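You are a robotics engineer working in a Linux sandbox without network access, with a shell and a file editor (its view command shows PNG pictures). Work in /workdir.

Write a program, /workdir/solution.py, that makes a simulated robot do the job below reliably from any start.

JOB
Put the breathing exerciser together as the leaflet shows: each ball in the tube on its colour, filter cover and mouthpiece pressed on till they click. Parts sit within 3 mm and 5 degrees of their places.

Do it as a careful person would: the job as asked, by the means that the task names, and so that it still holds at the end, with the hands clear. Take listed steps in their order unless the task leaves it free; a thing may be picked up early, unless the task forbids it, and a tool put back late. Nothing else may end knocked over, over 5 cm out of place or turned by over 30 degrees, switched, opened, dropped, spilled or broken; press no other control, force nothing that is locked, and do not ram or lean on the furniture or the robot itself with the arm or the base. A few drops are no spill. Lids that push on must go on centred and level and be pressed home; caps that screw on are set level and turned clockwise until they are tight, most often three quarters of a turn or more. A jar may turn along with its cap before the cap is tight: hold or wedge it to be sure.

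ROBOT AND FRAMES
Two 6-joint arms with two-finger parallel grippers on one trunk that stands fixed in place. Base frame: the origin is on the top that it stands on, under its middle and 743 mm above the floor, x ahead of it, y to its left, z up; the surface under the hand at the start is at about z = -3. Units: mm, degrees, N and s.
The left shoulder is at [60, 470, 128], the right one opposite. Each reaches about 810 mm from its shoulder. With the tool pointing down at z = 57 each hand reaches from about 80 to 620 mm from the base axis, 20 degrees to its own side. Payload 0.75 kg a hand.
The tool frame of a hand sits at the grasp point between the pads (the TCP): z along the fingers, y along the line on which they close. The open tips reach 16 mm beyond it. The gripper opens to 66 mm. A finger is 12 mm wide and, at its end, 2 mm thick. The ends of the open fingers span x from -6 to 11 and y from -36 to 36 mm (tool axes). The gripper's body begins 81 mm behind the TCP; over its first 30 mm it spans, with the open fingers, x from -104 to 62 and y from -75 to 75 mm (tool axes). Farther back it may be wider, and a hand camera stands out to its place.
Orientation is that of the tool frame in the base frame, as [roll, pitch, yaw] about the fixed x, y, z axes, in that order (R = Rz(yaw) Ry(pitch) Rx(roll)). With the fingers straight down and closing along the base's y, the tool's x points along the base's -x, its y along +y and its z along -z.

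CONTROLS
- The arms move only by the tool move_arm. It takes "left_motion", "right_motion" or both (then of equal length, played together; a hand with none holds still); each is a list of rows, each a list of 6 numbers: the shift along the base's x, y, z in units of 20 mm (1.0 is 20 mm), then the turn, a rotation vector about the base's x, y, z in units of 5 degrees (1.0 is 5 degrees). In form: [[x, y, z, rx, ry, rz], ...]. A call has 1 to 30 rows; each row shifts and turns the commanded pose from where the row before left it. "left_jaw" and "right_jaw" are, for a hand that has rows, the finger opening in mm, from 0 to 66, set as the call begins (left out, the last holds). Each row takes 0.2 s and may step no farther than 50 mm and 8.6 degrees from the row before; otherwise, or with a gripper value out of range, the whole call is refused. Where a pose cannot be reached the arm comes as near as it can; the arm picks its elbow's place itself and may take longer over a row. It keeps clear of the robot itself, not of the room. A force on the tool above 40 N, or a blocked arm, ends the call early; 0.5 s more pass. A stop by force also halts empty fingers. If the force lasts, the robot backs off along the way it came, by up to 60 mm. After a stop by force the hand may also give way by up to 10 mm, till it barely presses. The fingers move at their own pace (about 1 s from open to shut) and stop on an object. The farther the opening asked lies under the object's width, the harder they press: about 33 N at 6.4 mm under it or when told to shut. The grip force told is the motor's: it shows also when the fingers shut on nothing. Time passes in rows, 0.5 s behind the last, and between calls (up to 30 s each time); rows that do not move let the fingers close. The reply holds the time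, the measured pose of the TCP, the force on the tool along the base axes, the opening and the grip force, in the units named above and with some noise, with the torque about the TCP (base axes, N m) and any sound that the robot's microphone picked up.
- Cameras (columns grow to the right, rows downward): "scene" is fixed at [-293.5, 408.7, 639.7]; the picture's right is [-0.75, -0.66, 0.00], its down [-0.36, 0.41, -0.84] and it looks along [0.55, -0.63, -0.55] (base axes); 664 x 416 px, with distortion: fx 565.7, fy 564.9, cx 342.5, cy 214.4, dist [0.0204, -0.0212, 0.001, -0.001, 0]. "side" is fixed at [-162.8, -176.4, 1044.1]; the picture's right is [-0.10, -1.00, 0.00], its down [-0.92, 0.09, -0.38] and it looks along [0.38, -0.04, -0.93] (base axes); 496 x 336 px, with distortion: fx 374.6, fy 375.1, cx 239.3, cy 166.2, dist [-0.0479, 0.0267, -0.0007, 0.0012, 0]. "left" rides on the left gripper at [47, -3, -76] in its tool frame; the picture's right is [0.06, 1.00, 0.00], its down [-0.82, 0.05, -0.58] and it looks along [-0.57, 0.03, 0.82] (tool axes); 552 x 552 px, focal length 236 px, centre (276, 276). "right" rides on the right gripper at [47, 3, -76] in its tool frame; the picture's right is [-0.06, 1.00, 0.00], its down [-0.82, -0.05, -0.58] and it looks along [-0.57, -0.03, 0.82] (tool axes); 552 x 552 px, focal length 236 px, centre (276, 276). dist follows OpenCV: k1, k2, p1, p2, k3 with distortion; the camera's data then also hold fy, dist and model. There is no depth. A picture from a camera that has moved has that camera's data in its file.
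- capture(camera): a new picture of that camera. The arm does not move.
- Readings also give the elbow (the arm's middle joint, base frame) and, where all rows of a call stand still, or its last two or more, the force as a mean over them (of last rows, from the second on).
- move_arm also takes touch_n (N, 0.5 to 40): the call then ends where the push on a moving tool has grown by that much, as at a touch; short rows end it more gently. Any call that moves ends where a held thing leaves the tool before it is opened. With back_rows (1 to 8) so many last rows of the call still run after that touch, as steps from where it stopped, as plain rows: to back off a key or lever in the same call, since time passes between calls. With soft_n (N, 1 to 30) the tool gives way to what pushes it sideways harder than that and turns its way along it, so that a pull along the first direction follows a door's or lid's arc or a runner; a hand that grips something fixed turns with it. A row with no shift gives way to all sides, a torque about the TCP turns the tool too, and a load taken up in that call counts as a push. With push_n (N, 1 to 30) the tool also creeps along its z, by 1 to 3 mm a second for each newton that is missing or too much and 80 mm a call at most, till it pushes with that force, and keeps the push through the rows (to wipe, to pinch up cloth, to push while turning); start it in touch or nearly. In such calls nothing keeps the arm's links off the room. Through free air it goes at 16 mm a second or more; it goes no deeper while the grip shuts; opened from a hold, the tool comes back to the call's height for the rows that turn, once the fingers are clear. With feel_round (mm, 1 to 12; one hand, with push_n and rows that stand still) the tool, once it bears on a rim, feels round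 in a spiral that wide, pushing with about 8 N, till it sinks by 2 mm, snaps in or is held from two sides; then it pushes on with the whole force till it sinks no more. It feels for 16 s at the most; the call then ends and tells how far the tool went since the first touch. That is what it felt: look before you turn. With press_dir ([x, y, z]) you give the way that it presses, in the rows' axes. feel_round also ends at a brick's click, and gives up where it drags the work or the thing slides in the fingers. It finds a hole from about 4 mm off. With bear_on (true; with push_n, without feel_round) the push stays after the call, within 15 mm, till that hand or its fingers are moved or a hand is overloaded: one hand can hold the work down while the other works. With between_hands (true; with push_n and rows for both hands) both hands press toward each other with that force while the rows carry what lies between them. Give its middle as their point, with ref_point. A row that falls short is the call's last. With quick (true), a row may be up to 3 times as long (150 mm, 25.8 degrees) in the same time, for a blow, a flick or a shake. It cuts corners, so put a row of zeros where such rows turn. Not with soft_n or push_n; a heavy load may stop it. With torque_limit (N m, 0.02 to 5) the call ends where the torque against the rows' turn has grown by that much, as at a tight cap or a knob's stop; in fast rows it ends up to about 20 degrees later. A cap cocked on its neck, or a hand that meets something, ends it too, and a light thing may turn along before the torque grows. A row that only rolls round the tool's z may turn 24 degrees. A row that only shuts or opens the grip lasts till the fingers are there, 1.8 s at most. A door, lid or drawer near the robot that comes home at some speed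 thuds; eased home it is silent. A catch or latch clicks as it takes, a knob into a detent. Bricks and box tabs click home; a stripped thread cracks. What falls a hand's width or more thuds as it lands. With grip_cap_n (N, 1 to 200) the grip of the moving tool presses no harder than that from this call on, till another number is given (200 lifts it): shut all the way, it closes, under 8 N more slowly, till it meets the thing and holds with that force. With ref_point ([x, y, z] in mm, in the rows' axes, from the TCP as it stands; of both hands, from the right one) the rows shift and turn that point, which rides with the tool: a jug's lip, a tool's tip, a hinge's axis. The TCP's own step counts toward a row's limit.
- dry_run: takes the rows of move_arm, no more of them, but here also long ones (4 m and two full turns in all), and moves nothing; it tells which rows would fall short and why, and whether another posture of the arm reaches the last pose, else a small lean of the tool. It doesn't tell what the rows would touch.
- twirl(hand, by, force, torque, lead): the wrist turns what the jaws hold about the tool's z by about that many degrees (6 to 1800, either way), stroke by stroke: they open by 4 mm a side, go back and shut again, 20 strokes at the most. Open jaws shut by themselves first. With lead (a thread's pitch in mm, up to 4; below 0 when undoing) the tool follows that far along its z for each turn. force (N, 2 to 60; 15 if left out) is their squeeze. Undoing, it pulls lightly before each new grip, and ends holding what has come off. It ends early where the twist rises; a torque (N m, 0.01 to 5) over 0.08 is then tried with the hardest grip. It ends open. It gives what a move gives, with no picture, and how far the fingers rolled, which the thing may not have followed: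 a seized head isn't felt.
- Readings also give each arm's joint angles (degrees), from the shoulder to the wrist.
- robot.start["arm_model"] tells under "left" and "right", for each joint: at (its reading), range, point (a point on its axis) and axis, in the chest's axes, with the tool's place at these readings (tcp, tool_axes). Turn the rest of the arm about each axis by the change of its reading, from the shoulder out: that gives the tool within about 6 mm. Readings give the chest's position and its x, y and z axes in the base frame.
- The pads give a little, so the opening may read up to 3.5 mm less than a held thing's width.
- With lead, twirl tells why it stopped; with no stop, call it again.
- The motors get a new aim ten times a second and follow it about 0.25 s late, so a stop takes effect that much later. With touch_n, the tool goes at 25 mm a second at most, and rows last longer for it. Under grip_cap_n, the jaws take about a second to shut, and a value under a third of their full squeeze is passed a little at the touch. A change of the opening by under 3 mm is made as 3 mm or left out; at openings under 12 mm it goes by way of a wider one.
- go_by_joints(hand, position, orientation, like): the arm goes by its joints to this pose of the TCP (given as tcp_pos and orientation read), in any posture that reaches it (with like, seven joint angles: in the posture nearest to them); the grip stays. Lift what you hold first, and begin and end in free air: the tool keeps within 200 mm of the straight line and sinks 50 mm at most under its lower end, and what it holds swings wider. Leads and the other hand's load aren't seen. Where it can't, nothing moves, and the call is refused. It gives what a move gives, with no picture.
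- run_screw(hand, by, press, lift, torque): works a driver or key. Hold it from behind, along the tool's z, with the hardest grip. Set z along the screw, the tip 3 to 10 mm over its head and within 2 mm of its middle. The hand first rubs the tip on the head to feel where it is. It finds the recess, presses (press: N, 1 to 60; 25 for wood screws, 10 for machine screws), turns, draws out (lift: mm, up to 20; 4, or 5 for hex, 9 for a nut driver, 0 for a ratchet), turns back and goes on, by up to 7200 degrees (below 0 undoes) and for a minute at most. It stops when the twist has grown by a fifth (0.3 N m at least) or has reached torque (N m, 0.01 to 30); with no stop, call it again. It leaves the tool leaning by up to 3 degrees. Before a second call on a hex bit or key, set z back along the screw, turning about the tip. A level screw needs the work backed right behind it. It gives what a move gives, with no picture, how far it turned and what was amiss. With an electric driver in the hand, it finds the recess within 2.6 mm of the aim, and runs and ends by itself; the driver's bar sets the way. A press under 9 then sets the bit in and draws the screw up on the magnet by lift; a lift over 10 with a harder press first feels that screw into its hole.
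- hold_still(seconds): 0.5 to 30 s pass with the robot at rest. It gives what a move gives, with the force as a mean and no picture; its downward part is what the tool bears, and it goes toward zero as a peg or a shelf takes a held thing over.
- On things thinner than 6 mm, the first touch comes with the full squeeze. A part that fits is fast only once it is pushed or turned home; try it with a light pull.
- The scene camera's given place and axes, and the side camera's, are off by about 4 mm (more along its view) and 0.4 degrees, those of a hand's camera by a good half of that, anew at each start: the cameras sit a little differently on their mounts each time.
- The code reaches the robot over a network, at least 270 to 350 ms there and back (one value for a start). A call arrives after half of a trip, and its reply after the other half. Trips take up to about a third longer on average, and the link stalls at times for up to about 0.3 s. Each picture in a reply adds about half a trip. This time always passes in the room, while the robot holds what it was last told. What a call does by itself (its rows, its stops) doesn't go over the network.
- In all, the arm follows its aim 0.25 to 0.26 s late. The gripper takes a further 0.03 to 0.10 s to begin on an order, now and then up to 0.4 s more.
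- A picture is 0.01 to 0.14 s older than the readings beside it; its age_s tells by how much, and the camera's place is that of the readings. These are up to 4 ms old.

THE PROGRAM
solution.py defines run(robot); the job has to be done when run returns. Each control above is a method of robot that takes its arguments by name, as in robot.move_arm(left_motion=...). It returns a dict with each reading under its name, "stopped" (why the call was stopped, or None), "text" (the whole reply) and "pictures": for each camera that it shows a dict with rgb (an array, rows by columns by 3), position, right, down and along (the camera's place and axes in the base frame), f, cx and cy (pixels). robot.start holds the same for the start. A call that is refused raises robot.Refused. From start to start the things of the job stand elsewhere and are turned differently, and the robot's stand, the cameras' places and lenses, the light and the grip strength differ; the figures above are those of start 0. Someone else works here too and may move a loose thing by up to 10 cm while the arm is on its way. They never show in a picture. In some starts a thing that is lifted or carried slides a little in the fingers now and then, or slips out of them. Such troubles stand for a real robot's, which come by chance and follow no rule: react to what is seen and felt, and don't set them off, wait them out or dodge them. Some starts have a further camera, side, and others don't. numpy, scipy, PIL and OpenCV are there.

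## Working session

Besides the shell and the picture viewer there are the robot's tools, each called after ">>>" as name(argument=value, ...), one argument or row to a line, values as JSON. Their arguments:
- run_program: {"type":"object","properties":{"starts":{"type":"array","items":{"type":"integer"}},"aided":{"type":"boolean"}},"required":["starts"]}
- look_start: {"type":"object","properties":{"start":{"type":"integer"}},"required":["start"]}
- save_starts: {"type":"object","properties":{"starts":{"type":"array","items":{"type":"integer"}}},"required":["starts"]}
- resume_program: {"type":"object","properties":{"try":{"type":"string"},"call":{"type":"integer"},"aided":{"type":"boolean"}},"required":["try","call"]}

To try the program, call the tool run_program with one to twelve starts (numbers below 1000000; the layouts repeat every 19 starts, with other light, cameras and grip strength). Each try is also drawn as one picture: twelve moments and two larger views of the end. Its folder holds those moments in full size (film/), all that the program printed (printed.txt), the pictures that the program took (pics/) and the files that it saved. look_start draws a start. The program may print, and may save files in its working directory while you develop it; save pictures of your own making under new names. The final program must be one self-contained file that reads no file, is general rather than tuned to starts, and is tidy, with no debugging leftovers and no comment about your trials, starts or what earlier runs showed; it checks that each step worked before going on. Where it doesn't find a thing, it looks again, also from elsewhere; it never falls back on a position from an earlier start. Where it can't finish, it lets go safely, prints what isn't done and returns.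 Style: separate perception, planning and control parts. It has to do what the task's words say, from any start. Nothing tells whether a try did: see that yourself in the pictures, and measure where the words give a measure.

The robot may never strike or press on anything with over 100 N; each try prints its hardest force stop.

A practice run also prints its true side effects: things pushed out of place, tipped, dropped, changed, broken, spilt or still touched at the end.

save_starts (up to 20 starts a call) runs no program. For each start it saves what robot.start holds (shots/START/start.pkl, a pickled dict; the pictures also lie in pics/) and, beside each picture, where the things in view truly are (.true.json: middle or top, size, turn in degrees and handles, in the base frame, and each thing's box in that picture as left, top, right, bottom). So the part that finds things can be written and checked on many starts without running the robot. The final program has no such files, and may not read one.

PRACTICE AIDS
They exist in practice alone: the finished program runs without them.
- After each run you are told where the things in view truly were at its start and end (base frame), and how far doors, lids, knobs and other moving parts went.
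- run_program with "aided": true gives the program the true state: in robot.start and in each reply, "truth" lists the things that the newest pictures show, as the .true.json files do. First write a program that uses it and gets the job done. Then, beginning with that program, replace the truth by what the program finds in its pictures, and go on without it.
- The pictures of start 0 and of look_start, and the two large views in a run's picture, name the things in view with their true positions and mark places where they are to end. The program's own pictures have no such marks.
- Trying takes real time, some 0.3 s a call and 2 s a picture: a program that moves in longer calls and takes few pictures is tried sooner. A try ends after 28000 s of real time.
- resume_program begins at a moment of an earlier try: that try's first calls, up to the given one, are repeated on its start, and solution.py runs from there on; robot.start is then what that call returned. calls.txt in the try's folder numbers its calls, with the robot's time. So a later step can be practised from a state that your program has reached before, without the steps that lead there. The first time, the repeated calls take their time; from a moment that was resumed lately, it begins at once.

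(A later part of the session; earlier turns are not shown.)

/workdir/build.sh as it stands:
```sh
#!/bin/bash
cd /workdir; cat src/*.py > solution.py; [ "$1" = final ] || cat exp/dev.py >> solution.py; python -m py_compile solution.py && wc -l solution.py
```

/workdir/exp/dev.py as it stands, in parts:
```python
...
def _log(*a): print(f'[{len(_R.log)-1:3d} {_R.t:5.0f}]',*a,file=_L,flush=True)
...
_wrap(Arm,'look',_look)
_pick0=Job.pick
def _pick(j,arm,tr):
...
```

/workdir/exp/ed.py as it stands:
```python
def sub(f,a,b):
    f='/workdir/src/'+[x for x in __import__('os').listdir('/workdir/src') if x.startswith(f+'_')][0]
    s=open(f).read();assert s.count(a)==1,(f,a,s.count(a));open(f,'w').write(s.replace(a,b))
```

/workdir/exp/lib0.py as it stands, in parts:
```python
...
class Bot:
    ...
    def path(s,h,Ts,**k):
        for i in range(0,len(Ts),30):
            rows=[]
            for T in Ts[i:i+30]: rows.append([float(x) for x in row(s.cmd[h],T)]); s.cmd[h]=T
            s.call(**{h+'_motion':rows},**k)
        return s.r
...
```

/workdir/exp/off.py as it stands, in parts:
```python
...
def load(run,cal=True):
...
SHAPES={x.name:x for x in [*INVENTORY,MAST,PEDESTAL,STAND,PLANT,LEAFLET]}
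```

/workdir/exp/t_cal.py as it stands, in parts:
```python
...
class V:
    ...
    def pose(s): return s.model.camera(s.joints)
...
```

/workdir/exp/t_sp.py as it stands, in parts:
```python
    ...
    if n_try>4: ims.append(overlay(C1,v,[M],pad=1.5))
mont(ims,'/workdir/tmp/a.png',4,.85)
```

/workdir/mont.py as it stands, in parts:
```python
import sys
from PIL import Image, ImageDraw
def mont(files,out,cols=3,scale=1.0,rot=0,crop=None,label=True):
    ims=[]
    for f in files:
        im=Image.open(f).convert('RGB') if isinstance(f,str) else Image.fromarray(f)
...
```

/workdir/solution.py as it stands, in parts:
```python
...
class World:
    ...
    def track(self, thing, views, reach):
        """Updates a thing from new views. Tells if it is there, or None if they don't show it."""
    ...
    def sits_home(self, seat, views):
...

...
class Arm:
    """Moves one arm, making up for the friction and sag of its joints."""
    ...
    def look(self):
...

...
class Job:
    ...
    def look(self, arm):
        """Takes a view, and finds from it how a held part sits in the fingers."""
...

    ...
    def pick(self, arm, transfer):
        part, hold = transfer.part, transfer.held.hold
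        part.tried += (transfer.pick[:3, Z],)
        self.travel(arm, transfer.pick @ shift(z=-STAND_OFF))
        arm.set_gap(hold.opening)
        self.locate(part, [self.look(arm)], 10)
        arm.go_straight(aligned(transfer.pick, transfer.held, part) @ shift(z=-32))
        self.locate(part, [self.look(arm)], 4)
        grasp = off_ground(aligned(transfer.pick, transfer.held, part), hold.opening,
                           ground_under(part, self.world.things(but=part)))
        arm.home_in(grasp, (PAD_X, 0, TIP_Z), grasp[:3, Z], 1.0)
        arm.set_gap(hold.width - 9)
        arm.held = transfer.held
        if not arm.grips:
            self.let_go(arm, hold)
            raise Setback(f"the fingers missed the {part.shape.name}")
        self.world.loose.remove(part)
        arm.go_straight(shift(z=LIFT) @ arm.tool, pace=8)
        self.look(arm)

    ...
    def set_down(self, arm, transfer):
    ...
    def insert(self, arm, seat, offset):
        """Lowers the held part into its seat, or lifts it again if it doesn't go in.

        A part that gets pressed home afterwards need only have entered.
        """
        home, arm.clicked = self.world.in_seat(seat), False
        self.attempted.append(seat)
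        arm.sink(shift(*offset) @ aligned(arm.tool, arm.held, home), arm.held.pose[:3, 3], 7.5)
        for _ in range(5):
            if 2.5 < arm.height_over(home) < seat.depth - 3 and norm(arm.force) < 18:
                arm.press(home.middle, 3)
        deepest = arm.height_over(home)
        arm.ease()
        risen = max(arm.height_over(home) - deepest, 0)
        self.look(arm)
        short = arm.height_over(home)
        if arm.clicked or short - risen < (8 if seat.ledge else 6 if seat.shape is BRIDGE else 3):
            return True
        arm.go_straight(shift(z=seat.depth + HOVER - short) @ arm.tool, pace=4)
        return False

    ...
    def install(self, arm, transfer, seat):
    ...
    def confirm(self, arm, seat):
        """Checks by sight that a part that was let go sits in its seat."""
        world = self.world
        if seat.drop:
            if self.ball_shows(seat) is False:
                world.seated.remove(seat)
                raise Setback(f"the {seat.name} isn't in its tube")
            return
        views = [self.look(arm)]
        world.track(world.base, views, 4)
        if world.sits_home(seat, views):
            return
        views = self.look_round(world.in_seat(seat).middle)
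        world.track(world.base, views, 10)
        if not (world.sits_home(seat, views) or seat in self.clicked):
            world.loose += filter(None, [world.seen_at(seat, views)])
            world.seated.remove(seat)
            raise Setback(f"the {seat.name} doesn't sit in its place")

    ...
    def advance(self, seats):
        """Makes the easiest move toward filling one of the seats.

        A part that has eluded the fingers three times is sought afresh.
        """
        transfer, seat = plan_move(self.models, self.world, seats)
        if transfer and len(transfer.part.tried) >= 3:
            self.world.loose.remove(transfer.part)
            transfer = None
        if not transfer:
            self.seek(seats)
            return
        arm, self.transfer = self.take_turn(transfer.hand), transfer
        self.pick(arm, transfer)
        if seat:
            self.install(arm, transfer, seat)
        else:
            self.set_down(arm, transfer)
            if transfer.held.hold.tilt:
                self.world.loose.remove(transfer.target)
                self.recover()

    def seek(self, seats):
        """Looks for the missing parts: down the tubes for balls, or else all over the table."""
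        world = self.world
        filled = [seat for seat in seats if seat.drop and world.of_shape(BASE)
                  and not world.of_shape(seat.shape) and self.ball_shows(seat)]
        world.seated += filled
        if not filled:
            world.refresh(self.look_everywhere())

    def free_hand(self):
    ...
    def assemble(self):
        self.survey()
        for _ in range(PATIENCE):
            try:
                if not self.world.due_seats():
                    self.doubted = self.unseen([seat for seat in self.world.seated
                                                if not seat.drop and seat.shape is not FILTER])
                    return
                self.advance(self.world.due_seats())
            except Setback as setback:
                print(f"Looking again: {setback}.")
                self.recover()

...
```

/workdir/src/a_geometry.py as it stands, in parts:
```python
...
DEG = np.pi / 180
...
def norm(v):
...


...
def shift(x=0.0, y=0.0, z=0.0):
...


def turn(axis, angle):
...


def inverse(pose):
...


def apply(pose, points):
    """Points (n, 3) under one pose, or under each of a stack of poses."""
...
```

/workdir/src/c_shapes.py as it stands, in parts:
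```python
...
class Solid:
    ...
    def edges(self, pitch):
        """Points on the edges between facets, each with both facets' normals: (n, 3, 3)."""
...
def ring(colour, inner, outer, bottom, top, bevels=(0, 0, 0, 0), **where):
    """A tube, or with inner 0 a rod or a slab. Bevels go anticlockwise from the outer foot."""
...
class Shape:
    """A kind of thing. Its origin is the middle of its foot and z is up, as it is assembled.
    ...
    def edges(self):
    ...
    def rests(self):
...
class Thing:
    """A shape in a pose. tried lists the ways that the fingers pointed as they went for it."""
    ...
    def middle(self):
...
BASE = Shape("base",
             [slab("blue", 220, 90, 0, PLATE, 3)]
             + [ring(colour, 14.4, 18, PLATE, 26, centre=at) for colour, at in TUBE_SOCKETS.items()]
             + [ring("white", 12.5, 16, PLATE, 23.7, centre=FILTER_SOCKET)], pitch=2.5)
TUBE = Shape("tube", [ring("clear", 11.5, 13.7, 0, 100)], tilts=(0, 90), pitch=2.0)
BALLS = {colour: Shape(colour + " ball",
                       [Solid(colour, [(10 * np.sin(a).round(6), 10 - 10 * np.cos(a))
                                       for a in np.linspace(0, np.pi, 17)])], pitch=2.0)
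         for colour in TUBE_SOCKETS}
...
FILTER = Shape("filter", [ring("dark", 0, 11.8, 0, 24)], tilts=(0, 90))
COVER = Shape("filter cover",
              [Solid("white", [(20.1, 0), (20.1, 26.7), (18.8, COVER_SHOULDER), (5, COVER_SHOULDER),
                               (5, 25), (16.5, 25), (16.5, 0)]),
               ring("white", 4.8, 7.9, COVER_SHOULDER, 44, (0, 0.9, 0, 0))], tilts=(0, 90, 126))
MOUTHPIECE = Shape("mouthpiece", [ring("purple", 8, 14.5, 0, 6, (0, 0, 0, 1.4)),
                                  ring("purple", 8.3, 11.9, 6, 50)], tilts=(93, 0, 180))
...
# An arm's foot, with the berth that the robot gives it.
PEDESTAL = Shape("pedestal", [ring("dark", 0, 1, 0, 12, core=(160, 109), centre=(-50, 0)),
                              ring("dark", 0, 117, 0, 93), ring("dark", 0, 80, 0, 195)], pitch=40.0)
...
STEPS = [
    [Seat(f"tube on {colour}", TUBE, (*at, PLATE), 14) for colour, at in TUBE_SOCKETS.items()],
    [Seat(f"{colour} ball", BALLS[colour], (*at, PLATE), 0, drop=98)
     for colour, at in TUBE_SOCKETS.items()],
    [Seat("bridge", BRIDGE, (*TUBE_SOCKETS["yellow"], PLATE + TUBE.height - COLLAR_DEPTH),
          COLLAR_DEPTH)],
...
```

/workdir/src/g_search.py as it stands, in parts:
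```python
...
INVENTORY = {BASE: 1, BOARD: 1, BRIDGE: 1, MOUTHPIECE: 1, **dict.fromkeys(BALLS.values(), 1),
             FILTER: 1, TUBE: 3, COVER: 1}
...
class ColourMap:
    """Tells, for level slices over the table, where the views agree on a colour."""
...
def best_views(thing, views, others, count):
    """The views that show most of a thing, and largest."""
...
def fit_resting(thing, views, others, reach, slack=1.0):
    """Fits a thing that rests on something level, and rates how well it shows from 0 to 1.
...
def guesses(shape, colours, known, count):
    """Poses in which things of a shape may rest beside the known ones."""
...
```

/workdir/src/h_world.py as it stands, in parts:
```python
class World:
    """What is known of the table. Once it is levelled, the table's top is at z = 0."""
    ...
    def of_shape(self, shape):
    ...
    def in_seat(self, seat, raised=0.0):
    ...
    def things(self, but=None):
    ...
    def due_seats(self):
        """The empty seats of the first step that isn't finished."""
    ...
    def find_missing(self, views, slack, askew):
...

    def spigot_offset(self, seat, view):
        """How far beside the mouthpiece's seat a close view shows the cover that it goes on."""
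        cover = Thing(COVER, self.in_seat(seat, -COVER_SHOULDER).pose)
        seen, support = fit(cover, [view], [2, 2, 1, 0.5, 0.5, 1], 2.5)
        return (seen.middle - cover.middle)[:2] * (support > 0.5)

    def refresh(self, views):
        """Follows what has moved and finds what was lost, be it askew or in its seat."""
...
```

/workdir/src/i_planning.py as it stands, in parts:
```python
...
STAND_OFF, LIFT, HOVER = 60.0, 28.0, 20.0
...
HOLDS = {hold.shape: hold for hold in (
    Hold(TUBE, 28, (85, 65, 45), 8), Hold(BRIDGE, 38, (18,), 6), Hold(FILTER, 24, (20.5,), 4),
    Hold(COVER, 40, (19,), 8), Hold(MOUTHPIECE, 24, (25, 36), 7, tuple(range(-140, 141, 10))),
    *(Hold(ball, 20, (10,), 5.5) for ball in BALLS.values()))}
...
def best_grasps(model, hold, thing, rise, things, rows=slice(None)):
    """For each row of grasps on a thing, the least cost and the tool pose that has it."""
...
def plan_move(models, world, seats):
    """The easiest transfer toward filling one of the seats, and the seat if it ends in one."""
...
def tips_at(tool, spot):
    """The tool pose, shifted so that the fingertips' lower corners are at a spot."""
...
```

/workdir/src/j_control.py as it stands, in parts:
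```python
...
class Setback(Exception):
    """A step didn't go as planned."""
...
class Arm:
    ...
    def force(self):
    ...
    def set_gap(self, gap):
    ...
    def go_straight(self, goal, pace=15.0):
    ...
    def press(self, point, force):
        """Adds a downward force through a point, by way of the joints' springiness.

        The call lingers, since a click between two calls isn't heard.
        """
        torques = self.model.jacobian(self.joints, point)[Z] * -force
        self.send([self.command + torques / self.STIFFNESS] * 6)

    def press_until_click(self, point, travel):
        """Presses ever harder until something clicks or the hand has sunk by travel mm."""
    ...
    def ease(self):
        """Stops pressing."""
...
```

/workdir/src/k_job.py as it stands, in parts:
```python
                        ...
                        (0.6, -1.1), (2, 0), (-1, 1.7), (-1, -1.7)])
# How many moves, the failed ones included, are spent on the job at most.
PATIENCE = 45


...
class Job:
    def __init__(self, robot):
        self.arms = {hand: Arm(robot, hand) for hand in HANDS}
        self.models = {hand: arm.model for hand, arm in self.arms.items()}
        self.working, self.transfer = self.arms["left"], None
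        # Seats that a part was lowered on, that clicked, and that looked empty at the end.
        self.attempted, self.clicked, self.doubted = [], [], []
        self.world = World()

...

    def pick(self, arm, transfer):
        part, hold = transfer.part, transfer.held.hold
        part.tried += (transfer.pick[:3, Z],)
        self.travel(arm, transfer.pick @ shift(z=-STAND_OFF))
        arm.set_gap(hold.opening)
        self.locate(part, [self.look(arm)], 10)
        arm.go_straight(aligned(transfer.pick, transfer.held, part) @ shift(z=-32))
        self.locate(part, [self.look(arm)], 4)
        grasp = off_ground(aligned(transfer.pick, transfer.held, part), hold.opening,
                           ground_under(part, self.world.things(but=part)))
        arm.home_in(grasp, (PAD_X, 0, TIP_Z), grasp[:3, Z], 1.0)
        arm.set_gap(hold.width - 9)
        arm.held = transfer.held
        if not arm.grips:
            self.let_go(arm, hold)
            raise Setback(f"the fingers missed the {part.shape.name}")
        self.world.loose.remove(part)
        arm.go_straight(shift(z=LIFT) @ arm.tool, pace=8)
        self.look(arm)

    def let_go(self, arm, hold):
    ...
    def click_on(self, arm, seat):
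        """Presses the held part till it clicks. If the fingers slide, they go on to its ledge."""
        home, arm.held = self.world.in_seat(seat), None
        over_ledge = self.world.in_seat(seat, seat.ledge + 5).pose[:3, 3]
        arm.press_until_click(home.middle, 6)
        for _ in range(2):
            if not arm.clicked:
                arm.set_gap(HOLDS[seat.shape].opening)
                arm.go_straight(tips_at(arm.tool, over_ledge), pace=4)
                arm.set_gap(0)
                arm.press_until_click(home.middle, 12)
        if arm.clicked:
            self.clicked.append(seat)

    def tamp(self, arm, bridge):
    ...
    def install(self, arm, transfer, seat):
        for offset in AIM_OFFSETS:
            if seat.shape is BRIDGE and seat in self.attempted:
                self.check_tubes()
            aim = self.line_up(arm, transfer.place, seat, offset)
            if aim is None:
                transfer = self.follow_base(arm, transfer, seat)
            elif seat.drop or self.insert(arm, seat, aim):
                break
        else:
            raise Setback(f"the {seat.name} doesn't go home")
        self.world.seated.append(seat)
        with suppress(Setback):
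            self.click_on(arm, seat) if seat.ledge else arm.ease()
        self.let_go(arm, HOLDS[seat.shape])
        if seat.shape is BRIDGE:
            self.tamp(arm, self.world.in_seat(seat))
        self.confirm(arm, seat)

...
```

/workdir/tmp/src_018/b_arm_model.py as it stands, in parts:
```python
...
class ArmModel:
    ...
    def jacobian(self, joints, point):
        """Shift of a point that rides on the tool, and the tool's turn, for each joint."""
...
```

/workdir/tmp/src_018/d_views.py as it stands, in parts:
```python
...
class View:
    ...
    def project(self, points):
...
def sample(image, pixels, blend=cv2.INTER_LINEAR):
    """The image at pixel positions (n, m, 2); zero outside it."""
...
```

```bash
cd /workdir && cat exp/off.py; cat exp/t_aud.py | head -40; cat src/b_arm_model.py
```

```text
import os; os.environ.setdefault('OMP_NUM_THREADS','1')
import pickle,sys,time,glob
sys.path.insert(0,'/workdir')
from mont import mont
for _f in sorted(glob.glob('/workdir/src/*.py')): exec(compile(open(_f).read(),_f,'exec'))
np.set_printoptions(suppress=True,linewidth=200,precision=2)
D6=np.array([1,1,1,DEG,DEG,DEG])
def load(run,cal=True):
    L=pickle.load(open(f'/workdir/runs/{run}/log.pkl','rb'));s=L[0][2]
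    models={h:ArmModel(h,inverse(tool_reading(s,h))@picture_pose(s['pictures'][h])) for h in HANDS}
    f=f'/workdir/runs/{run}/cal2.pkl';pts=None
    if cal and os.path.exists(f):
        E,pts=pickle.load(open(f,'rb'))
        for h in HANDS: models[h].errors=E[h]
    views=[];last=s;tr={}
    for i,(n,k,r) in enumerate(L):
        if len(views)<=22:
            for t in r.get('truth') or []: tr[t['name'],tuple(np.round(np.array(t['centre'])/(1 if 'tube' in t['name'] else 1e4)))]=t
        if n=='capture' and k['camera'] in HANDS:
            h=k['camera'];P=r['pictures'][h]
            if P['rgb'].ndim<3: P['rgb']=cv2.imdecode(P['rgb'],1)
            v=View(r['pictures'][h],models[h],last[h+'_finger_gap']);v.index=i;v.truth=r.get('truth');views.append(v)
        elif n!='capture': last=r
    return views,models,list(tr.values()),pts
def loadold(run,calrun=None):
    L=pickle.load(open(f'/workdir/runs/{run}/log.pkl','rb'));models={}
    for h,(M,e) in pickle.load(open(f'/workdir/runs/{calrun or run}/cal.pkl','rb')).items(): models[h]=ArmModel(h,M);models[h].errors=e
    views=[View(e['pic'],models[e['cam']],e['r'][e['cam']+'_finger_gap']) for e in L if e['kind']=='pic' and e['cam'] in HANDS]
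    return views,models,L[0]['r']['truth']
PAL=np.array([(60,0,0),(200,170,120),(0,230,230),(255,255,255),(0,0,0),(0,60,255),(170,0,220),(255,0,0),(255,240,0),(0,170,0),(150,70,30)],np.uint8)
def shape_of(n): return {'exerciser base':BASE,'clear tube':TUBE,'top bridge':BRIDGE,'filter':FILTER,'filter cover':COVER,'mouthpiece':MOUTHPIECE,**{c+' ball':BALLS[c] for c in BALLS},'drying board':globals().get('BOARD')}.get(n)
def true_thing(t):
    sh=shape_of(t['name'])
    if sh is None: return None
    tilt=0 if 'ball' in t['name'] else t['tilt']
    return Thing(sh,shift(*t['centre'])@turn(Z,t['yaw']*DEG)@turn(Y,tilt*DEG)@shift(z=-sh.height/2))
def overlay(thing,view,others=(),size=480,pad=1.25,g=0.8,at=None,r=None):
    p,_,lab=visible_edges(thing,view,others)
    if len(p)<3: return np.zeros((size,size,3),np.uint8)
    px=view.project(p);c=(px.max(0)+px.min(0))/2 if at is None else view.project(at[None])[0];r=r or max(np.ptp(px,axis=0).max()/2*pad,12);k=size/2/r
    im=cv2.warpAffine((255*(view.rgb/255.)**g).astype(np.uint8),np.array([[k,0,size/2-k*c[0]],[0,k,size/2-k*c[1]]]),(size,size),flags=cv2.INTER_CUBIC)
    ok=sample(view.clear,px[None])[0]
    for q,l,o in zip((px-c)*k+size/2,lab,ok):
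        if abs(q).max()<1e4: cv2.circle(im,tuple((q*8).astype(int)),8,((255,0,255) if l else (0,255,0)) if o else (255,0,0),-1,cv2.LINE_AA,3)
    return im
SHAPES={x.name:x for x in [*INVENTORY,MAST,PEDESTAL,STAND,PLANT,LEAFLET]}
exec(open('/workdir/exp/off.py').read())
views,models,tr,notes=load('018_start1905')
def world_at(i):
    n=[n for n in notes if n['shape']=='exerciser' and n['views'][0]<=i][-1]
    w=World();w.fixtures=[];S={s.name:s for st in STEPS for s in st}
    for nm,p in n['others']: (w.loose if SHAPES[nm] in INVENTORY else w.fixtures).append(Thing(SHAPES[nm],p))
    w.loose.append(Thing(BASE,n['p1']));w.seated=[S[x] for x in n['seated']];return w
for a,b in ((294,303),(308,316)):
    w=world_at(a);V=[v for v in views if a<=v.index<=b];t=time.time()
    print(len(V),[s.name for s in w.unseen_seats(V)],time.time()-t)
    for s in w.seated[:3]:
        home=w.in_seat(s);others=[o for o in w.things() if norm(o.middle-home.middle)>12]
        x,sup=fit(home,best_views(home,V,others,4),[2,2,4,3,3,1],5,others);print(s.name,sup,step_between(home.pose,x.pose)/D6)
    w.refresh(V);print([s.name for s in w.seated],[(x.shape.name,x.middle) for x in w.loose],time.time()-t)
    print([(t['name'],t['centre']) for t in V[-1].truth if 'tube' in t['name'] or 'ball' in t['name']])
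# ======================================================================================
# Arm model
# ======================================================================================

HANDS = ("left", "right")
SHOULDER = {"left": np.array([60.0, 470.0, 128.0]), "right": np.array([60.0, -470.0, 128.0])}
JOINT_AXES = (Z, Y, Y, Z, Y, Z)
UPPER_ARM, ELBOW_OFFSET, FOREARM, HAND_LENGTH = 300.0, 60.0, 300.0, 199.7
LINKS = shift([0, ELBOW_OFFSET, 0, 0, 0, 0], 0, [0, UPPER_ARM, FOREARM, 0, 0, HAND_LENGTH])
# The part of each joint's range that keeps off its stops and off singular postures.
JOINT_LOW, JOINT_HIGH = DEG * np.array([[-150, -70, 33, -160, 16, -165],
                                        [150, 66, 168, 160, 120, 165]])


def nominal_joints(hand, tool):
    """Joint angles of the ideal arm for tool poses; NaN where they are out of reach."""
    wrist = tool[..., :3, 3] - HAND_LENGTH * tool[..., :3, Z] - SHOULDER[hand]
    upper, kink = np.hypot(UPPER_ARM, ELBOW_OFFSET), np.arctan2(ELBOW_OFFSET, UPPER_ARM)
    cosine = (norm(wrist) ** 2 - upper ** 2 - FOREARM ** 2) / (2 * upper * FOREARM)
    bend = np.arccos(np.where(abs(cosine) < 1.02, cosine.clip(-1, 1), np.nan))
    waist = np.arctan2(wrist[..., Y], wrist[..., X])
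    lean = (np.arctan2(norm(wrist[..., :2]), wrist[..., Z])
            - np.arctan2(FOREARM * np.sin(bend), upper + FOREARM * np.cos(bend)))
    rest = turn(Y, -lean - bend) @ turn(Z, -waist) @ tool
    return np.stack([waist, lean - kink, bend + kink,
                     np.arctan2(rest[..., Y, Z], rest[..., X, Z]),
                     np.arccos(np.clip(rest[..., Z, Z], -1, 1)),
                     np.arctan2(rest[..., Z, Y], -rest[..., Z, X])], -1)


def joint_margin(joints):
    """How far the joints are from leaving their ranges; below zero outside them."""
    return np.nan_to_num(np.minimum(joints - JOINT_LOW, JOINT_HIGH - joints).min(-1), nan=-1.0)


class ArmModel:
    """Where an arm truly is for given joint readings.

    errors holds a small shift and turn ahead of each joint and, last, of the camera's mount.
    """

    def __init__(self, hand, mount=np.eye(4)):
        self.hand, self.nominal_mount = hand, mount
        self.errors = np.zeros((7, 6))

    @property
    def mount(self):
        return nudge(self.nominal_mount, self.errors[6])

    def move_by(self, move):
        shoulder = make_pose(position=SHOULDER[self.hand])
        self.errors[0] = step_between(shoulder, move @ nudge(shoulder, self.errors[0]))

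    def frames(self, joints):
        """The frame of each joint, ahead of its turn, and last that of the tool."""
        pose, frames = make_pose(position=SHOULDER[self.hand]), []
        for k, error in enumerate(nudge(np.eye(4), self.errors[:6])):
            frames.append(pose @ error)
            pose = frames[-1] @ turn(JOINT_AXES[k], joints[..., k]) @ LINKS[k]
        return np.stack(np.broadcast_arrays(*frames, pose), -3)

    def tool(self, joints):
        return self.frames(joints)[..., 6, :, :]

    def camera(self, joints):
        return self.tool(joints) @ self.mount

    def joints(self, tool):
        """The joint readings at which the tool has the given poses."""
        wanted = joints = nominal_joints(self.hand, tool)
        for _ in range(4):
            error = wanted - nominal_joints(self.hand, self.tool(joints))
            joints = joints + (error + np.pi) % (2 * np.pi) - np.pi
        return joints

    def jacobian(self, joints, point):
        """Shift of a point that rides on the tool, and the tool's turn, for each joint."""
        frames = self.frames(joints)[:6]
        axes = frames[range(6), :3, JOINT_AXES]
        return np.hstack([np.cross(axes, point - frames[:, :3, 3]), axes]).T
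```

```bash
cd /workdir && cat > exp/t_ped.py <<'E'
exec(open('/workdir/exp/off.py').read())
L=pickle.load(open('/workdir/runs/025_start37/log.pkl','rb'))[:610];os.makedirs('/workdir/runs/tmp37',exist_ok=True)
pickle.dump(L,open('/workdir/runs/tmp37/log.pkl','wb'));os.system('cp /workdir/runs/025_start37/cal2.pkl /workdir/runs/tmp37/')
views,models,tr,notes=load('tmp37')
ims=[]
P=np.array([153.5,-373,13.])
for v in views:
    if v.index<558: continue
    px=v.project(P[None])[0];loc=apply(inverse(v.pose),P[None])[0]
    if loc[2]>0 and 20<px[0]<530 and 20<px[1]<530 and sample(v.clear,px[None,None])[0][0]:
        im=(255*(v.rgb/255.)**.6).astype(np.uint8)
        for q in v.project(apply(shift(60,-470),np.vstack([s.edges(8)[:,0] for s in PEDESTAL.solids[:1]]))): cv2.circle(im,tuple(q.astype(int)),1,(255,0,255),-1)
        ims.append(im)
print(len(ims));mont(ims[:6],'/workdir/tmp/a.png',3,1)
E
python exp/t_ped.py; rm -rf runs/tmp37.bak
```

```text
5
```

View /workdir/tmp/a.png

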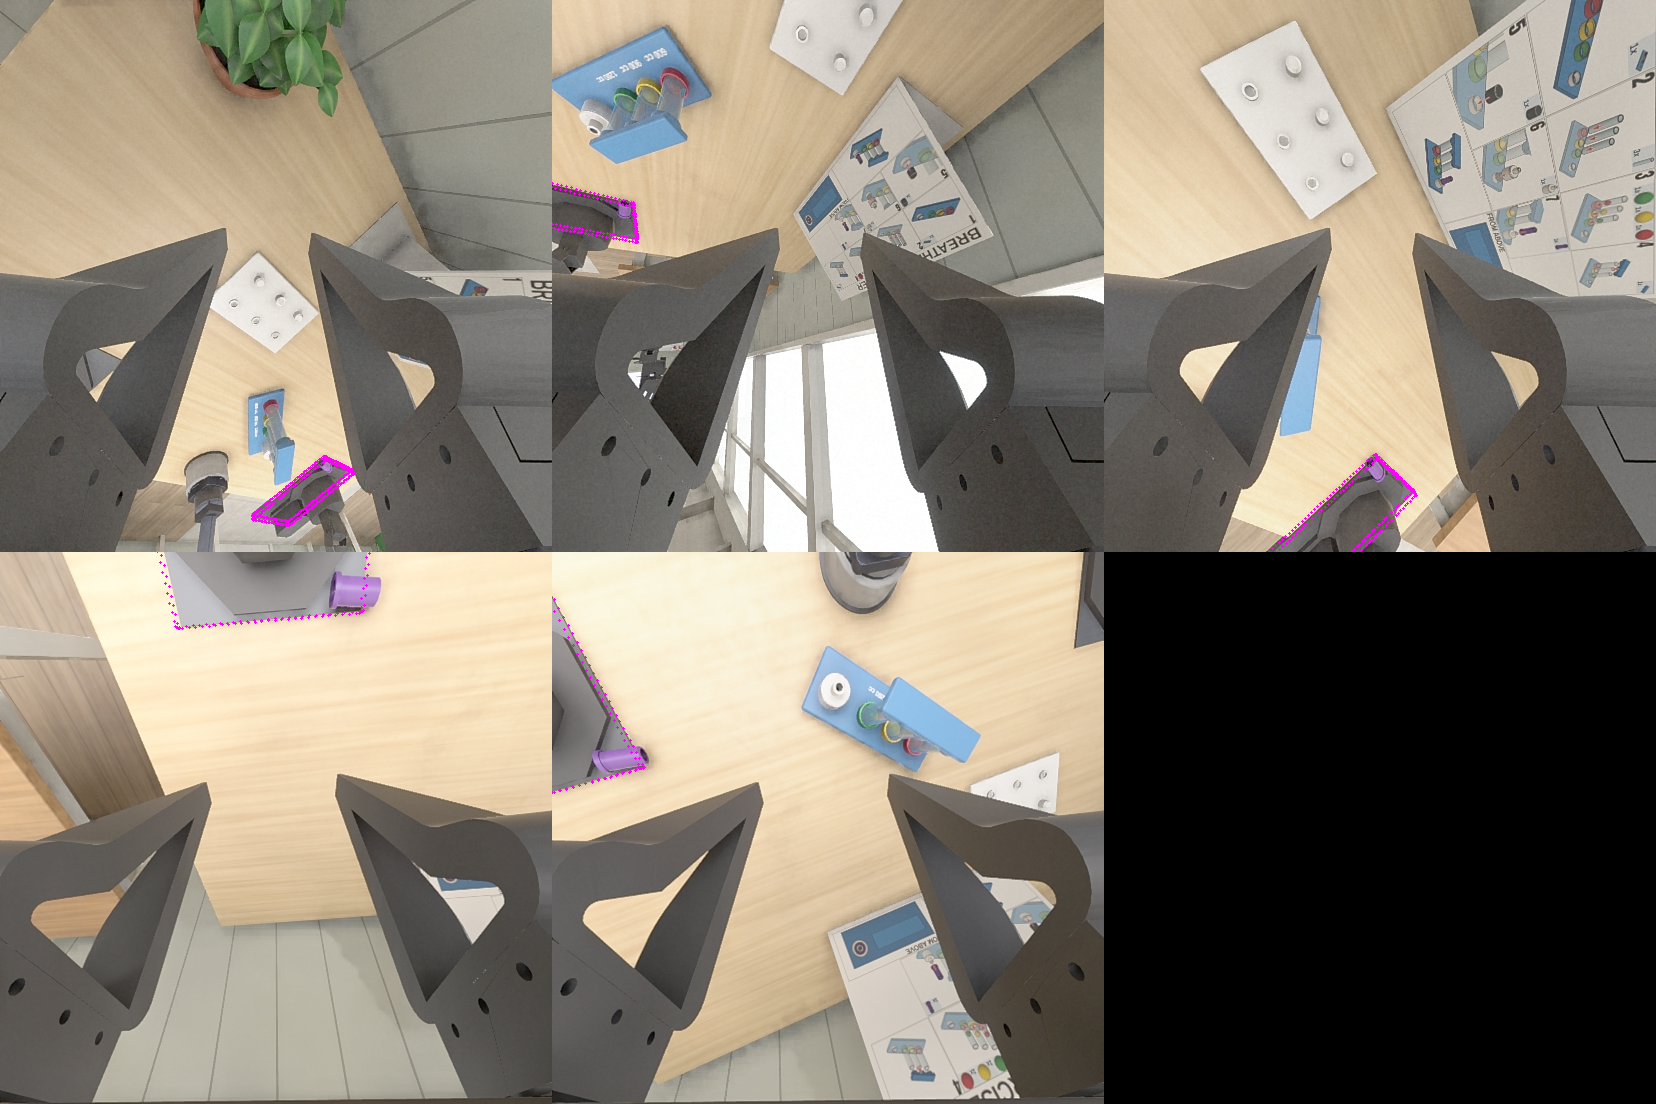

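```bash
cd /workdir && cat src/g_search.py; grep -n "def ground_under" -A14 src/f_fitting.py; grep -n "def overlaps" -A8 src/*.py; grep -n "def unhidden" -A16 src/*.py
```

```text
# ======================================================================================
# Perception: finding things
# ======================================================================================

CELL = 3.0
TABLE_LOW, TABLE_HIGH = np.array([-60.0, -780.0]), np.array([780.0, 720.0])
# What there is to find, in the order of search, and the rating from which it counts as seen.
INVENTORY = {BASE: 1, BOARD: 1, BRIDGE: 1, MOUTHPIECE: 1, **dict.fromkeys(BALLS.values(), 1),
             FILTER: 1, TUBE: 3, COVER: 1}
LEAST_RATING = dict.fromkeys(INVENTORY, 0.45) | {BASE: 0.28, FILTER: 0.52, TUBE: 0.42}
# At how many headings a shape that lies on the table makes much the same patch of colour.
TURNS_ALIKE = {BASE: 2, BOARD: 2, BRIDGE: 2, MOUTHPIECE: 2, TUBE: 1, FILTER: 5, COVER: 10}


class ColourMap:
    """Tells, for level slices over the table, where the views agree on a colour."""

    def __init__(self, views):
        self.views, self.slices = views, {}

    def slice(self, height):
        if height not in self.slices:
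            size = tuple(((TABLE_HIGH - TABLE_LOW) / CELL).astype(int))
            to_base = np.array([[CELL, 0, TABLE_LOW[X]], [0, CELL, TABLE_LOW[Y]],
                                [0, 0, height], [0, 0, 1]])
            votes = np.zeros((len(LABEL) + 1,) + size[::-1], np.float32)
            rows, columns = np.indices(size[::-1])
            for view in self.views:
                warp = view.lens @ inverse(view.pose)[:3] @ to_base
                labels = cv2.warpPerspective(view.labels, warp, size,
                                             flags=cv2.INTER_NEAREST | cv2.WARP_INVERSE_MAP)
                depth = warp[2, 0] * columns + warp[2, 1] * rows + warp[2, 2]
                votes[labels, rows, columns] += (depth > 30) * 300 / np.maximum(depth, 300)
            self.slices[height] = votes / (votes[1:].sum(0) + 0.4)
        return self.slices[height]

    @cached_property
    def table(self):
        """1 where a place lies well within the outline of the wooden top."""
        wood = np.uint8(self.slice(0)[LABEL["wood"]] > 0.5)
        patches = cv2.findContours(cv2.erode(wood, np.ones((3, 3))), cv2.RETR_EXTERNAL,
                                   cv2.CHAIN_APPROX_SIMPLE)[0]
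        patches = [patch for patch in patches if cv2.contourArea(patch) > 1000]
        if patches:
            wood = cv2.fillConvexPoly(0 * wood, cv2.convexHull(np.vstack(patches)), 1)
        return cv2.erode(wood, np.ones((21, 21)), borderValue=0)

    def candidates(self, shape, rest, known, count):
        """The likeliest places for a shape in one attitude, away from the known things."""
        turned = not shape.is_round or abs(rest[Z, Z]) < 0.9
        radius = norm(shape.half_size)
        yaws = np.linspace(0, np.pi, int(6 + radius / 5) if turned else 1, endpoint=False)
        span = np.arange(-int(radius / CELL) - 4, int(radius / CELL) + 5) * CELL
        level = Thing(shape, rest).middle[Z]
        heights = [level * 0.5, level, level * 1.6] if level > 40 else [
            apply(rest, UP[None] * shape.solids[0].profile[:, 1].mean())[0, Z]]
        scores = []
        for yaw in yaws:
            thing, score = Thing(shape, turn(Z, yaw) @ rest), 0
            for height in heights:
                gaps = thing.distance(grid(span, span, [height])).reshape(len(span), -1).T
                inside, around = gaps < -1, (gaps > 3) & (gaps < 12)
                votes = self.slice(5 * round(height / 5 + 0.6))[LABEL[shape.colour]]
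                score += cv2.filter2D(votes, -1, inside / inside.sum() - around / around.sum())
            scores.append(score / len(heights))
        best, yaw, found = np.max(scores, 0) * self.table, yaws[np.argmax(scores, 0)], []
        peaks = np.argwhere((best > 0.18) & (best == ndimage.maximum_filter(best, 7)))
        for row, column in sorted(peaks, key=lambda peak: -best[tuple(peak)]):
            place = shift(*(TABLE_LOW + CELL * np.array([column, row])))
            thing = Thing(shape, place @ turn(Z, yaw[row, column]) @ rest)
            thing.pose[Z, 3] += ground_under(thing, known)
            if len(found) < count and not overlaps(thing, known + found):
                found.append(thing)
        return found


def core_points(thing):
    """Points that lie well inside a thing's main solid."""
    solid = max(thing.shape.solids, key=lambda s: (s.radius + sum(s.core)) * (s.top - s.bottom))
    sizes = np.r_[np.add(solid.core, solid.radius * 0.6), (solid.top - solid.bottom) / 2]
    points = grid(*[np.linspace(-1, 1, 3 + int(size / 15)) * max(0.7 * size, size - 7)
                    for size in sizes])
    return apply(thing.pose, points + UP * (solid.top + solid.bottom) / 2)


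def overlaps(thing, others):
    return any(np.mean(other.distance(core_points(thing)) < 0) > 0.25
               or np.mean(thing.distance(core_points(other)) < 0) > 0.5 for other in others)


def best_views(thing, views, others, count):
    """The views that show most of a thing, and largest."""
    points = core_points(thing)
    worth = [np.mean((view.labels_at(points) > 0) & unhidden(points, view.pose[:3, 3], others))
             / norm(view.pose[:3, 3] - thing.middle) for view in views]
    return [views[k] for k in np.argsort(worth)[::-1][:count] if worth[k] > 0]


def colour_share(thing, views, others):
    """How much of what shows of a thing has its colour; None if too little of it shows.

    A clear tube takes on the colours behind it, and the cover looks dark in its own shade.
    """
    points = core_points(thing)
    labels = np.concatenate([view.labels_at(points)[unhidden(points, view.pose[:3, 3], others)]
                             for view in views])
    labels = labels[labels > 0]
    if len(labels) < min(0.3 * len(points), 15):
        return None
    share = np.mean(labels == LABEL[thing.shape.colour])
    if thing.shape is TUBE:
        return np.clip(2 * share + np.mean(labels == LABEL["white"]), 0.7, 1)
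    if thing.shape is COVER:
        return share + 0.5 * np.mean(labels == LABEL["dark"])
    return share


def fit_resting(thing, views, others, reach, slack=1.0):
    """Fits a thing that rests on something level, and rates how well it shows from 0 to 1.

    slack is the doubt in its height.
    """
    thing, support = fit(thing, views, [8, 8, slack, slack / 4, slack / 4, 15], reach, others)
    share = colour_share(thing, views, others)
    return thing, support * (0.6 if share is None else share)


def guesses(shape, colours, known, count):
    """Poses in which things of a shape may rest beside the known ones."""
    for rest in shape.rests:
        turns = TURNS_ALIKE[shape] if abs(rest[Z, Z]) < 0.9 or shape in (BASE, BOARD) else 1
        for guess in colours.candidates(shape, rest, known, count + 1):
            about = make_pose(position=guess.middle)
            for yaw in np.linspace(0, 2 * np.pi, turns, endpoint=False):
                yield Thing(shape, about @ turn(Z, yaw) @ inverse(about) @ guess.pose)


def search(guessed, views, known, count, slack, askew):
    """Up to count of the guessed things that the views bear out, best first.

    With askew, they may also lean on something.
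    """
    def rate(guess, slack, trust):
        chosen = best_views(guess, views, known, 5)
        if len(chosen) < 2:
            return 0, guess
        thing, rating = fit_resting(guess, chosen, known, 9, slack)
        if askew and is_sunken(thing, known):
            return 0, guess
        trust *= min(0.7 + 0.1 * len(chosen), 1) * (1 if thing.pose[Z, Z] > 0.9 else 0.93)
        return rating * trust, thing

    rated = sorted((rate(guess, slack, 1) for guess in guessed), key=lambda pair: -pair[0])
    for _, thing in rated[:count + 2]:
        rated.append(rate(thing, slack, 0.97))
        if askew:
            rated.append(rate(rate(thing, 50, 1)[1], 50, 0.85))
    found = []
    for rating, thing in sorted(rated, key=lambda pair: -pair[0]):
        if rating > LEAST_RATING[thing.shape] and not overlaps(thing, known + found):
            found.append(thing)
    return found[:count]


def is_sunken(thing, known):
    """Whether a thing would reach into the table or into a plate that lies on it."""
    points = apply(thing.pose, thing.shape.edges[::5, 0])
    return thing.lowest < -4 or any(np.mean(other.distance(points) < -2.5) > 0.03
                                    for other in known if other.shape in (BOARD, BASE))


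def ground_under(thing, known):
    foot = np.array([[*thing.middle[:2], BOARD_PLATE / 2]])
    return max((other.shape.solids[0].top for other in known
                if other.shape in (BOARD, BASE) and other.distance(foot)[0] < 1), default=0.0)


def find_leaflet(points, views):
    """The leaflet's stand, from the points that lie in a plane with its lean; None if none do."""
    points = points[(points[:, Z] > 5) & (points[:, Z] < 275) & (norm(points) < 1000)]
    frames = turn(Z, np.arange(0, 360, 0.5) * DEG) @ turn(X, np.pi / 2 - LEAFLET_LEAN)
    best = None
    for frame in frames:
        local = apply(inverse(frame), points)
        near = abs(local[:, None, Z] - local[:, Z]) < 4
        if near.any() and (best is None or near.sum(1).max() > len(best[1])):
            best = frame, local[near[near.sum(1).argmax()]]
    if best is None or len(best[1]) < 25:
        return None
    middle = np.percentile(best[1], (1, 99), axis=0).mean(0)
    return Thing(STAND, fit_leaflet(best[0] @ shift(*middle), views)[0].pose)


def fit_leaflet(rough, views):
    """The best of several fits of the leaflet's outline, begun side by side in its plane."""
    views = best_views(Thing(LEAFLET, rough), views, [], 8)
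    return max((fit(Thing(LEAFLET, pose), views, [10, 10, 1, 0.5, 0.5, 1], 14, frame=pose)
                for pose in rough @ shift(*grid(range(-90, 91, 15), (-15, 0, 15)).T)),
               key=lambda pair: pair[1])


src/g_search.py:86:def overlaps(thing, others):
src/g_search.py-87-    return any(np.mean(other.distance(core_points(thing)) < 0) > 0.25
src/g_search.py-88-               or np.mean(thing.distance(core_points(other)) < 0) > 0.5 for other in others)
src/g_search.py-89-
src/g_search.py-90-
src/g_search.py-91-def best_views(thing, views, others, count):
src/g_search.py-92-    """The views that show most of a thing, and largest."""
src/g_search.py-93-    points = core_points(thing)
src/g_search.py-94-    worth = [np.mean((view.labels_at(points) > 0) & unhidden(points, view.pose[:3, 3], others))
src/f_fitting.py:8:def unhidden(points, eye, others):
src/f_fitting.py-9-    """Which of the points none of the other things hides from the eye."""
src/f_fitting.py-10-    sight, length, free = unit(eye - points), norm(eye - points), np.ones(len(points), bool)
src/f_fitting.py-11-    for other in others:
src/f_fitting.py-12-        size = norm(other.shape.half_size)
src/f_fitting.py-13-        nearest = ((other.middle - points) * sight).sum(1)
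src/f_fitting.py-14-        close = ((norm(np.cross(other.middle - points, sight)) < size + 2)
src/f_fitting.py-15-                 & (nearest > -size) & (nearest < length + size))
src/f_fitting.py-16-        if close.any():
src/f_fitting.py-17-            steps = (nearest[close, None] + np.arange(-size, size, 4)).clip(3, length[close, None])
src/f_fitting.py-18-            lines = points[close, None] + sight[close, None] * steps[..., None]
src/f_fitting.py-19-            free[close] &= other.distance(lines).min(1) > 0.7
src/f_fitting.py-20-    return free
src/f_fitting.py-21-
src/f_fitting.py-22-
src/f_fitting.py-23-def visible_edges(thing, view, others, most=600):
src/f_fitting.py-24-    """Edge points that show in a view, the way across each, and the label within outlines."""
```

```bash
cd /workdir && cat > exp/t_ped2.py <<'E'
exec(open('/workdir/exp/off.py').read())
views,models,tr,notes=load('tmp37')
def world_at(i):
    n=[n for n in notes if n['shape']=='exerciser' and n['views'][0]<=i][-1]
    w=World();w.fixtures=[];S={s.name:s for st in STEPS for s in st}
    for nm,p in n['others']: (w.loose if SHAPES[nm] in INVENTORY else w.fixtures).append(Thing(SHAPES[nm],p))
    w.loose.append(Thing(BASE,n['p1']));w.seated=[S[x] for x in n['seated']];return w
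w=world_at(520);w.refresh([v for v in views if 558<=v.index<=603])
print([(x.shape.name,x.middle,x.pose[:3,2]) for x in w.loose],[s.name for s in w.due_seats()])
for top in (12,2.5):
    P=Shape("pedestal", [ring("dark", 0, 1, 0, top, core=(160, 109), centre=(-50, 0)),ring("dark", 0, 117, 0, 93), ring("dark", 0, 80, 0, 195)], pitch=40.0)
    for f in w.fixtures[1:3]: f.shape=P
    t,s=plan_move(models,w,w.due_seats());print(top,t and (t.cost,t.hand,t.pick[:3,2],t.target.middle),s and s.name)
    # how many rolled parts around the pedestal can be taken
    rng=np.random.default_rng(0)
    for sh in (MOUTHPIECE,BALLS['red'],FILTER,TUBE,COVER):
        ok=[]
        for a in np.arange(0,100,15)*DEG:
            rest=sh.rests[0] if sh in (MOUTHPIECE,BALLS['red']) else sh.rests[1]
            yaw=a+rng.normal()*.3
            for r in range(120,200,2):
                x=Thing(sh,shift(60+r*np.cos(a),-470+r*np.sin(a))@turn(Z,yaw)@rest)
                if (norm(apply(x.pose,sh.edges[:,0])[:,:2]-[60,-470])>115).all():break
            ok.append(round(min(best_grasps(m,HOLDS[sh],x,LIFT,w.fixtures[:3])[0].min() for m in models.values()),1))
        print(' ',sh.name,np.array(ok))
E
python exp/t_ped2.py
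```

```text
[('drying board', array([408.11, 248.86,  10.76]), array([ 0.01, -0.  ,  1.  ])), ('base', array([187.3 , -15.04,  13.35]), array([-0.,  0.,  1.])), ('mouthpiece', array([ 153.59, -373.19,   12.97]), array([ 0.09,  0.99, -0.05]))] ['mouthpiece']
12 None None
  mouthpiece [inf inf inf inf inf inf inf]
  red ball [2.7 inf inf inf inf 3.  2.9]
  filter [inf inf inf inf inf inf inf]
  tube [1.5 inf inf inf inf inf inf]
  filter cover [inf inf inf inf inf inf inf]
2.5 (np.float64(5.437104676880162), 'right', array([-0.05, -0.54, -0.84]), array([142.53, -79.31,  65.48])) mouthpiece
  mouthpiece [inf inf inf inf inf inf inf]
  red ball [2.7 2.9 4.9 4.9 4.9 2.9 2.9]
  filter [inf inf inf inf inf inf inf]
  tube [1.5 inf inf 4.4 inf inf inf]
  filter cover [inf inf inf inf inf inf inf]
```

```bash
cd /workdir && cp -r src tmp/src_before_026 && cat > tmp/e.py <<'E'
exec(open('exp/ed.py').read())
sub('j','''        """Adds a downward force through a point, by way of the joints' springiness.

        The call lingers, since a click between two calls isn't heard.
        """
        torques = self.model.jacobian(self.joints, point)[Z] * -force
''','''        """Adds a downward force through a point and sheds side force, by the joints' springiness.

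        The call lingers, since a click between two calls isn't heard.
        """
        torques = np.r_[0.5 * self.force[:2], -force] @ self.model.jacobian(self.joints, point)[:3]
''')
sub('c','''ring("dark", 0, 1, 0, 12, core=(160, 109)''','''ring("dark", 0, 1, 0, 2, core=(160, 109)''')
sub('h','''    def spigot_offset(self''','''    def is_half_on(self, part, seat):
        """Whether a part that has to click on sticks on its seat already."""
        return (seat.ledge and part.pose[Z, Z] > 0.9
                and norm(part.pose[:3, 3] - self.in_seat(seat).pose[:3, 3]) < 10)

    def spigot_offset(self''')
sub('k','''# How many moves, the failed ones included, are spent on the job at most.
PATIENCE = 45
''','''# How many moves, the failed ones included, are spent on the job at most, and for how many of
# them a search of the whole table counts.
PATIENCE, SEARCH_EFFORT = 60, 4
''')
sub('k','''        # Seats that a part was lowered on, that clicked, and that looked empty at the end.
        self.attempted, self.clicked, self.doubted = [], [], []
''','''        # Seats that a part was lowered on, pressed on, that clicked, and that looked empty at last.
        self.attempted, self.pressed, self.clicked, self.doubted = [], [], [], []
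        self.effort = 0
''')
sub('k','''    def pick(self, arm, transfer):
''','''    def grip(self, arm, transfer):
''')
sub('k','''        self.world.loose.remove(part)
        arm.go_straight(shift(z=LIFT)''','''        self.world.loose.remove(part)

    def lift(self, arm):
        arm.go_straight(shift(z=LIFT)''')
sub('k','''        arm.press_until_click(home.middle, 6)
        for _ in range(2):
            if not arm.clicked:
                arm.set_gap(HOLDS[seat.shape].opening)
                arm.go_straight(tips_at(arm.tool, over_ledge), pace=4)
                arm.set_gap(0)
                arm.press_until_click(home.middle, 12)
        if arm.clicked:
            self.clicked.append(seat)
''','''        self.pressed.append(seat)
        with suppress(Setback):
            arm.press_until_click(home.middle, 6)
            if not arm.clicked:
                arm.set_gap(HOLDS[seat.shape].opening)
                arm.go_straight(tips_at(arm.tool, over_ledge), pace=4)
                arm.set_gap(0)
                arm.press_until_click(home.middle, 12)
        if arm.clicked:
            self.clicked.append(seat)
''')
sub('k','''            raise Setback(f"the {seat.name} doesn't go home")
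        self.world.seated.append(seat)
        with suppress(Setback):
            self.click_on(arm, seat) if seat.ledge else arm.ease()
''','''            raise Setback(f"the {seat.name} doesn't go home")

    def fasten(self, arm, seat):
        """Leaves the held part in its seat, pressed home."""
        self.world.seated.append(seat)
        with suppress(Setback):
            self.click_on(arm, seat) if seat.ledge else arm.ease()
''')
E
python tmp/e.py; grep -n "def install" -A14 src/k_job.py
```

```text
264:    def install(self, arm, transfer, seat):
265-        for offset in AIM_OFFSETS:
266-            if seat.shape is BRIDGE and seat in self.attempted:
267-                self.check_tubes()
268-            aim = self.line_up(arm, transfer.place, seat, offset)
269-            if aim is None:
270-                transfer = self.follow_base(arm, transfer, seat)
271-            elif seat.drop or self.insert(arm, seat, aim):
272-                break
273-        else:
274-            raise Setback(f"the {seat.name} doesn't go home")
275-
276-    def fasten(self, arm, seat):
277-        """Leaves the held part in its seat, pressed home."""
278-        self.world.seated.append(seat)
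```

```bash
cd /workdir && cat > tmp/e.py <<'E'
exec(open('exp/ed.py').read())
sub('k','''        home, arm.clicked = self.world.in_seat(seat), False
''','''        home = self.world.in_seat(seat)
''')
sub('k','''        arm.held = transfer.held
        if not arm.grips:''','''        arm.held, arm.clicked = transfer.held, False
        if not arm.grips:''')
sub('k','''        """Checks by sight that a part that was let go sits in its seat."""
''','''        """Checks by sight that a part that was let go sits in its seat.

        One that has to click gets three presses before its looks alone are trusted.
        """
''')
sub('k','''        views = [self.look(arm)]
        world.track(world.base, views, 4)
        if world.sits_home(seat, views):
''','''        silent = seat.ledge and seat not in self.clicked and self.pressed.count(seat) < 3
        views = [self.look(arm)]
        world.track(world.base, views, 4)
        if world.sits_home(seat, views) and not silent:
''')
sub('k','''        if not (world.sits_home(seat, views) or seat in self.clicked):''','''        if silent or not (world.sits_home(seat, views) or seat in self.clicked):''')
sub('k','''f"the {seat.name} doesn't sit in its place")''','''f"the {seat.name} isn't home")''')
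sub('k','''        A part that has eluded the fingers three times is sought afresh.
''','''        A part that has eluded the fingers three times is sought afresh. One that is half on is
        pressed where it is, since the base would come up with it.
''')
sub('k','''        self.pick(arm, transfer)
        if seat:
            self.install(arm, transfer, seat)
        else:
            self.set_down(arm, transfer)
''','''        self.grip(arm, transfer)
        if seat:
            if not self.world.is_half_on(transfer.part, seat):
                self.lift(arm)
                self.install(arm, transfer, seat)
            self.fasten(arm, seat)
        else:
            self.lift(arm)
            self.set_down(arm, transfer)
''')
sub('k','''        if not filled:
            world.refresh''','''        if not filled:
            self.effort += SEARCH_EFFORT
            world.refresh''')
sub('k','''        for _ in range(PATIENCE):
            try:''','''        while self.effort < PATIENCE:
            self.effort += 1
            try:''')
s=open('exp/dev.py').read().replace('Job.pick','Job.grip');open('exp/dev.py','w').write(s)
E
python tmp/e.py; awk 'length>100' src/*.py
cat > exp/noclick.py <<'E'

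_puc0=Arm.press_until_click
def _puc(arm,point,travel):
    j=_R.job;n=j.pressed.count(j.pressed[-1]);v=int(abs(_R.start['left_tcp_pos'][0]*10))%3
    skip=(n==1 and (v>0 or travel==6)) or (n==2 and v==2 and travel==6)
    _log('PUC',j.pressed[-1].name,'round',n,'travel',travel,'skipped' if skip else '')
    if not skip: _puc0(arm,point,travel)
Arm.press_until_click=_puc
E
./build.sh; cat exp/noclick.py >> solution.py; python -c "import ast;ast.parse(open('solution.py').read())"; ls exp; cat exp/t_find*.py | head -40
```

```text
2381 solution.py
an1.py
ba0.py
ba1.py
ba2.py
chk.py
dev.py
drop.py
e1.py
e2.py
e3.py
e4.py
e5.py
e_dry.py
e_flip.py
ed.py
fit0.py
fit1.py
id1.py
id2.py
jt.py
lay.py
lib0.py
miss.py
mk_sp.py
noclick.py
off.py
ortho.py
rec.py
s.sh
sb.sh
snaps.py
stat1.py
stat2.py
t_aud.py
t_ball.py
t_board.py
t_br.py
t_br2.py
t_cal.py
t_cal2.py
t_carve.py
t_col.py
t_cov.py
t_crowd.py
t_dim.py
t_dim2.py
t_dim3.py
t_dry.py
t_dry2.py
t_dry3.py
t_fing.py
t_fit.py
t_gb.py
t_lead.py
t_lo.py
t_ped.py
t_ped2.py
t_plan.py
t_rate.py
t_rate2.py
t_rate3.py
t_ref.py
t_sag.py
t_sag2.py
t_search.py
t_sp.py
t_sp2.py
t_sp3.py
t_sp4.py
t_stand.py
t_tip.py
t_world.py
t_x.py
v.py
variants.py
wrench.pycat: 'exp/t_find*.py': No such file or directory
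```

```bash
cd /workdir && cat > exp/t_plate.py <<'E'
exec(open('/workdir/exp/off.py').read().replace("for i,(n,k,r) in enumerate(L):","for i,(n,k,r) in enumerate(L[:48]):"))
for run in sys.argv[1:]:
    run=os.path.basename(run);views,models,tr,notes=load(run);views=views[:22]
    n=[n for n in notes if n['shape']=='exerciser'][0]
    w=World();w.fixtures=[Thing(SHAPES[nm],p) for nm,p in n['others'] if SHAPES[nm] not in INVENTORY]
    w.find_missing(views,1.5,True)
    f=w.of_shape(FILTER);t=[x['centre'] for x in tr if x['name']=='filter'][0]
    col=ColourMap(views);out=[]
    for g in guesses(FILTER,col,w.things(),1):
        ch=best_views(g,views,w.things(),5)
        if len(ch)>1: x,r=fit_resting(g,ch,w.things(),9,1.5);out.append((round(r,2),tuple(x.middle.round().tolist())))
    print(run,len(w.loose),f and (f[0].middle-t).round(),'false best',max(out,default=None),flush=True)
E
(python exp/t_plate.py runs/019* runs/025_start2* > tmp/p1.txt 2>&1 & python exp/t_plate.py runs/020* runs/025_start3[3568]* runs/025_start44 > tmp/p2.txt 2>&1; wait); cat tmp/p1.txt tmp/p2.txt
```

```text
Still running in the background as job /tmp/bash_jobs.1000/7228364a99d3 (pid 10612).
```

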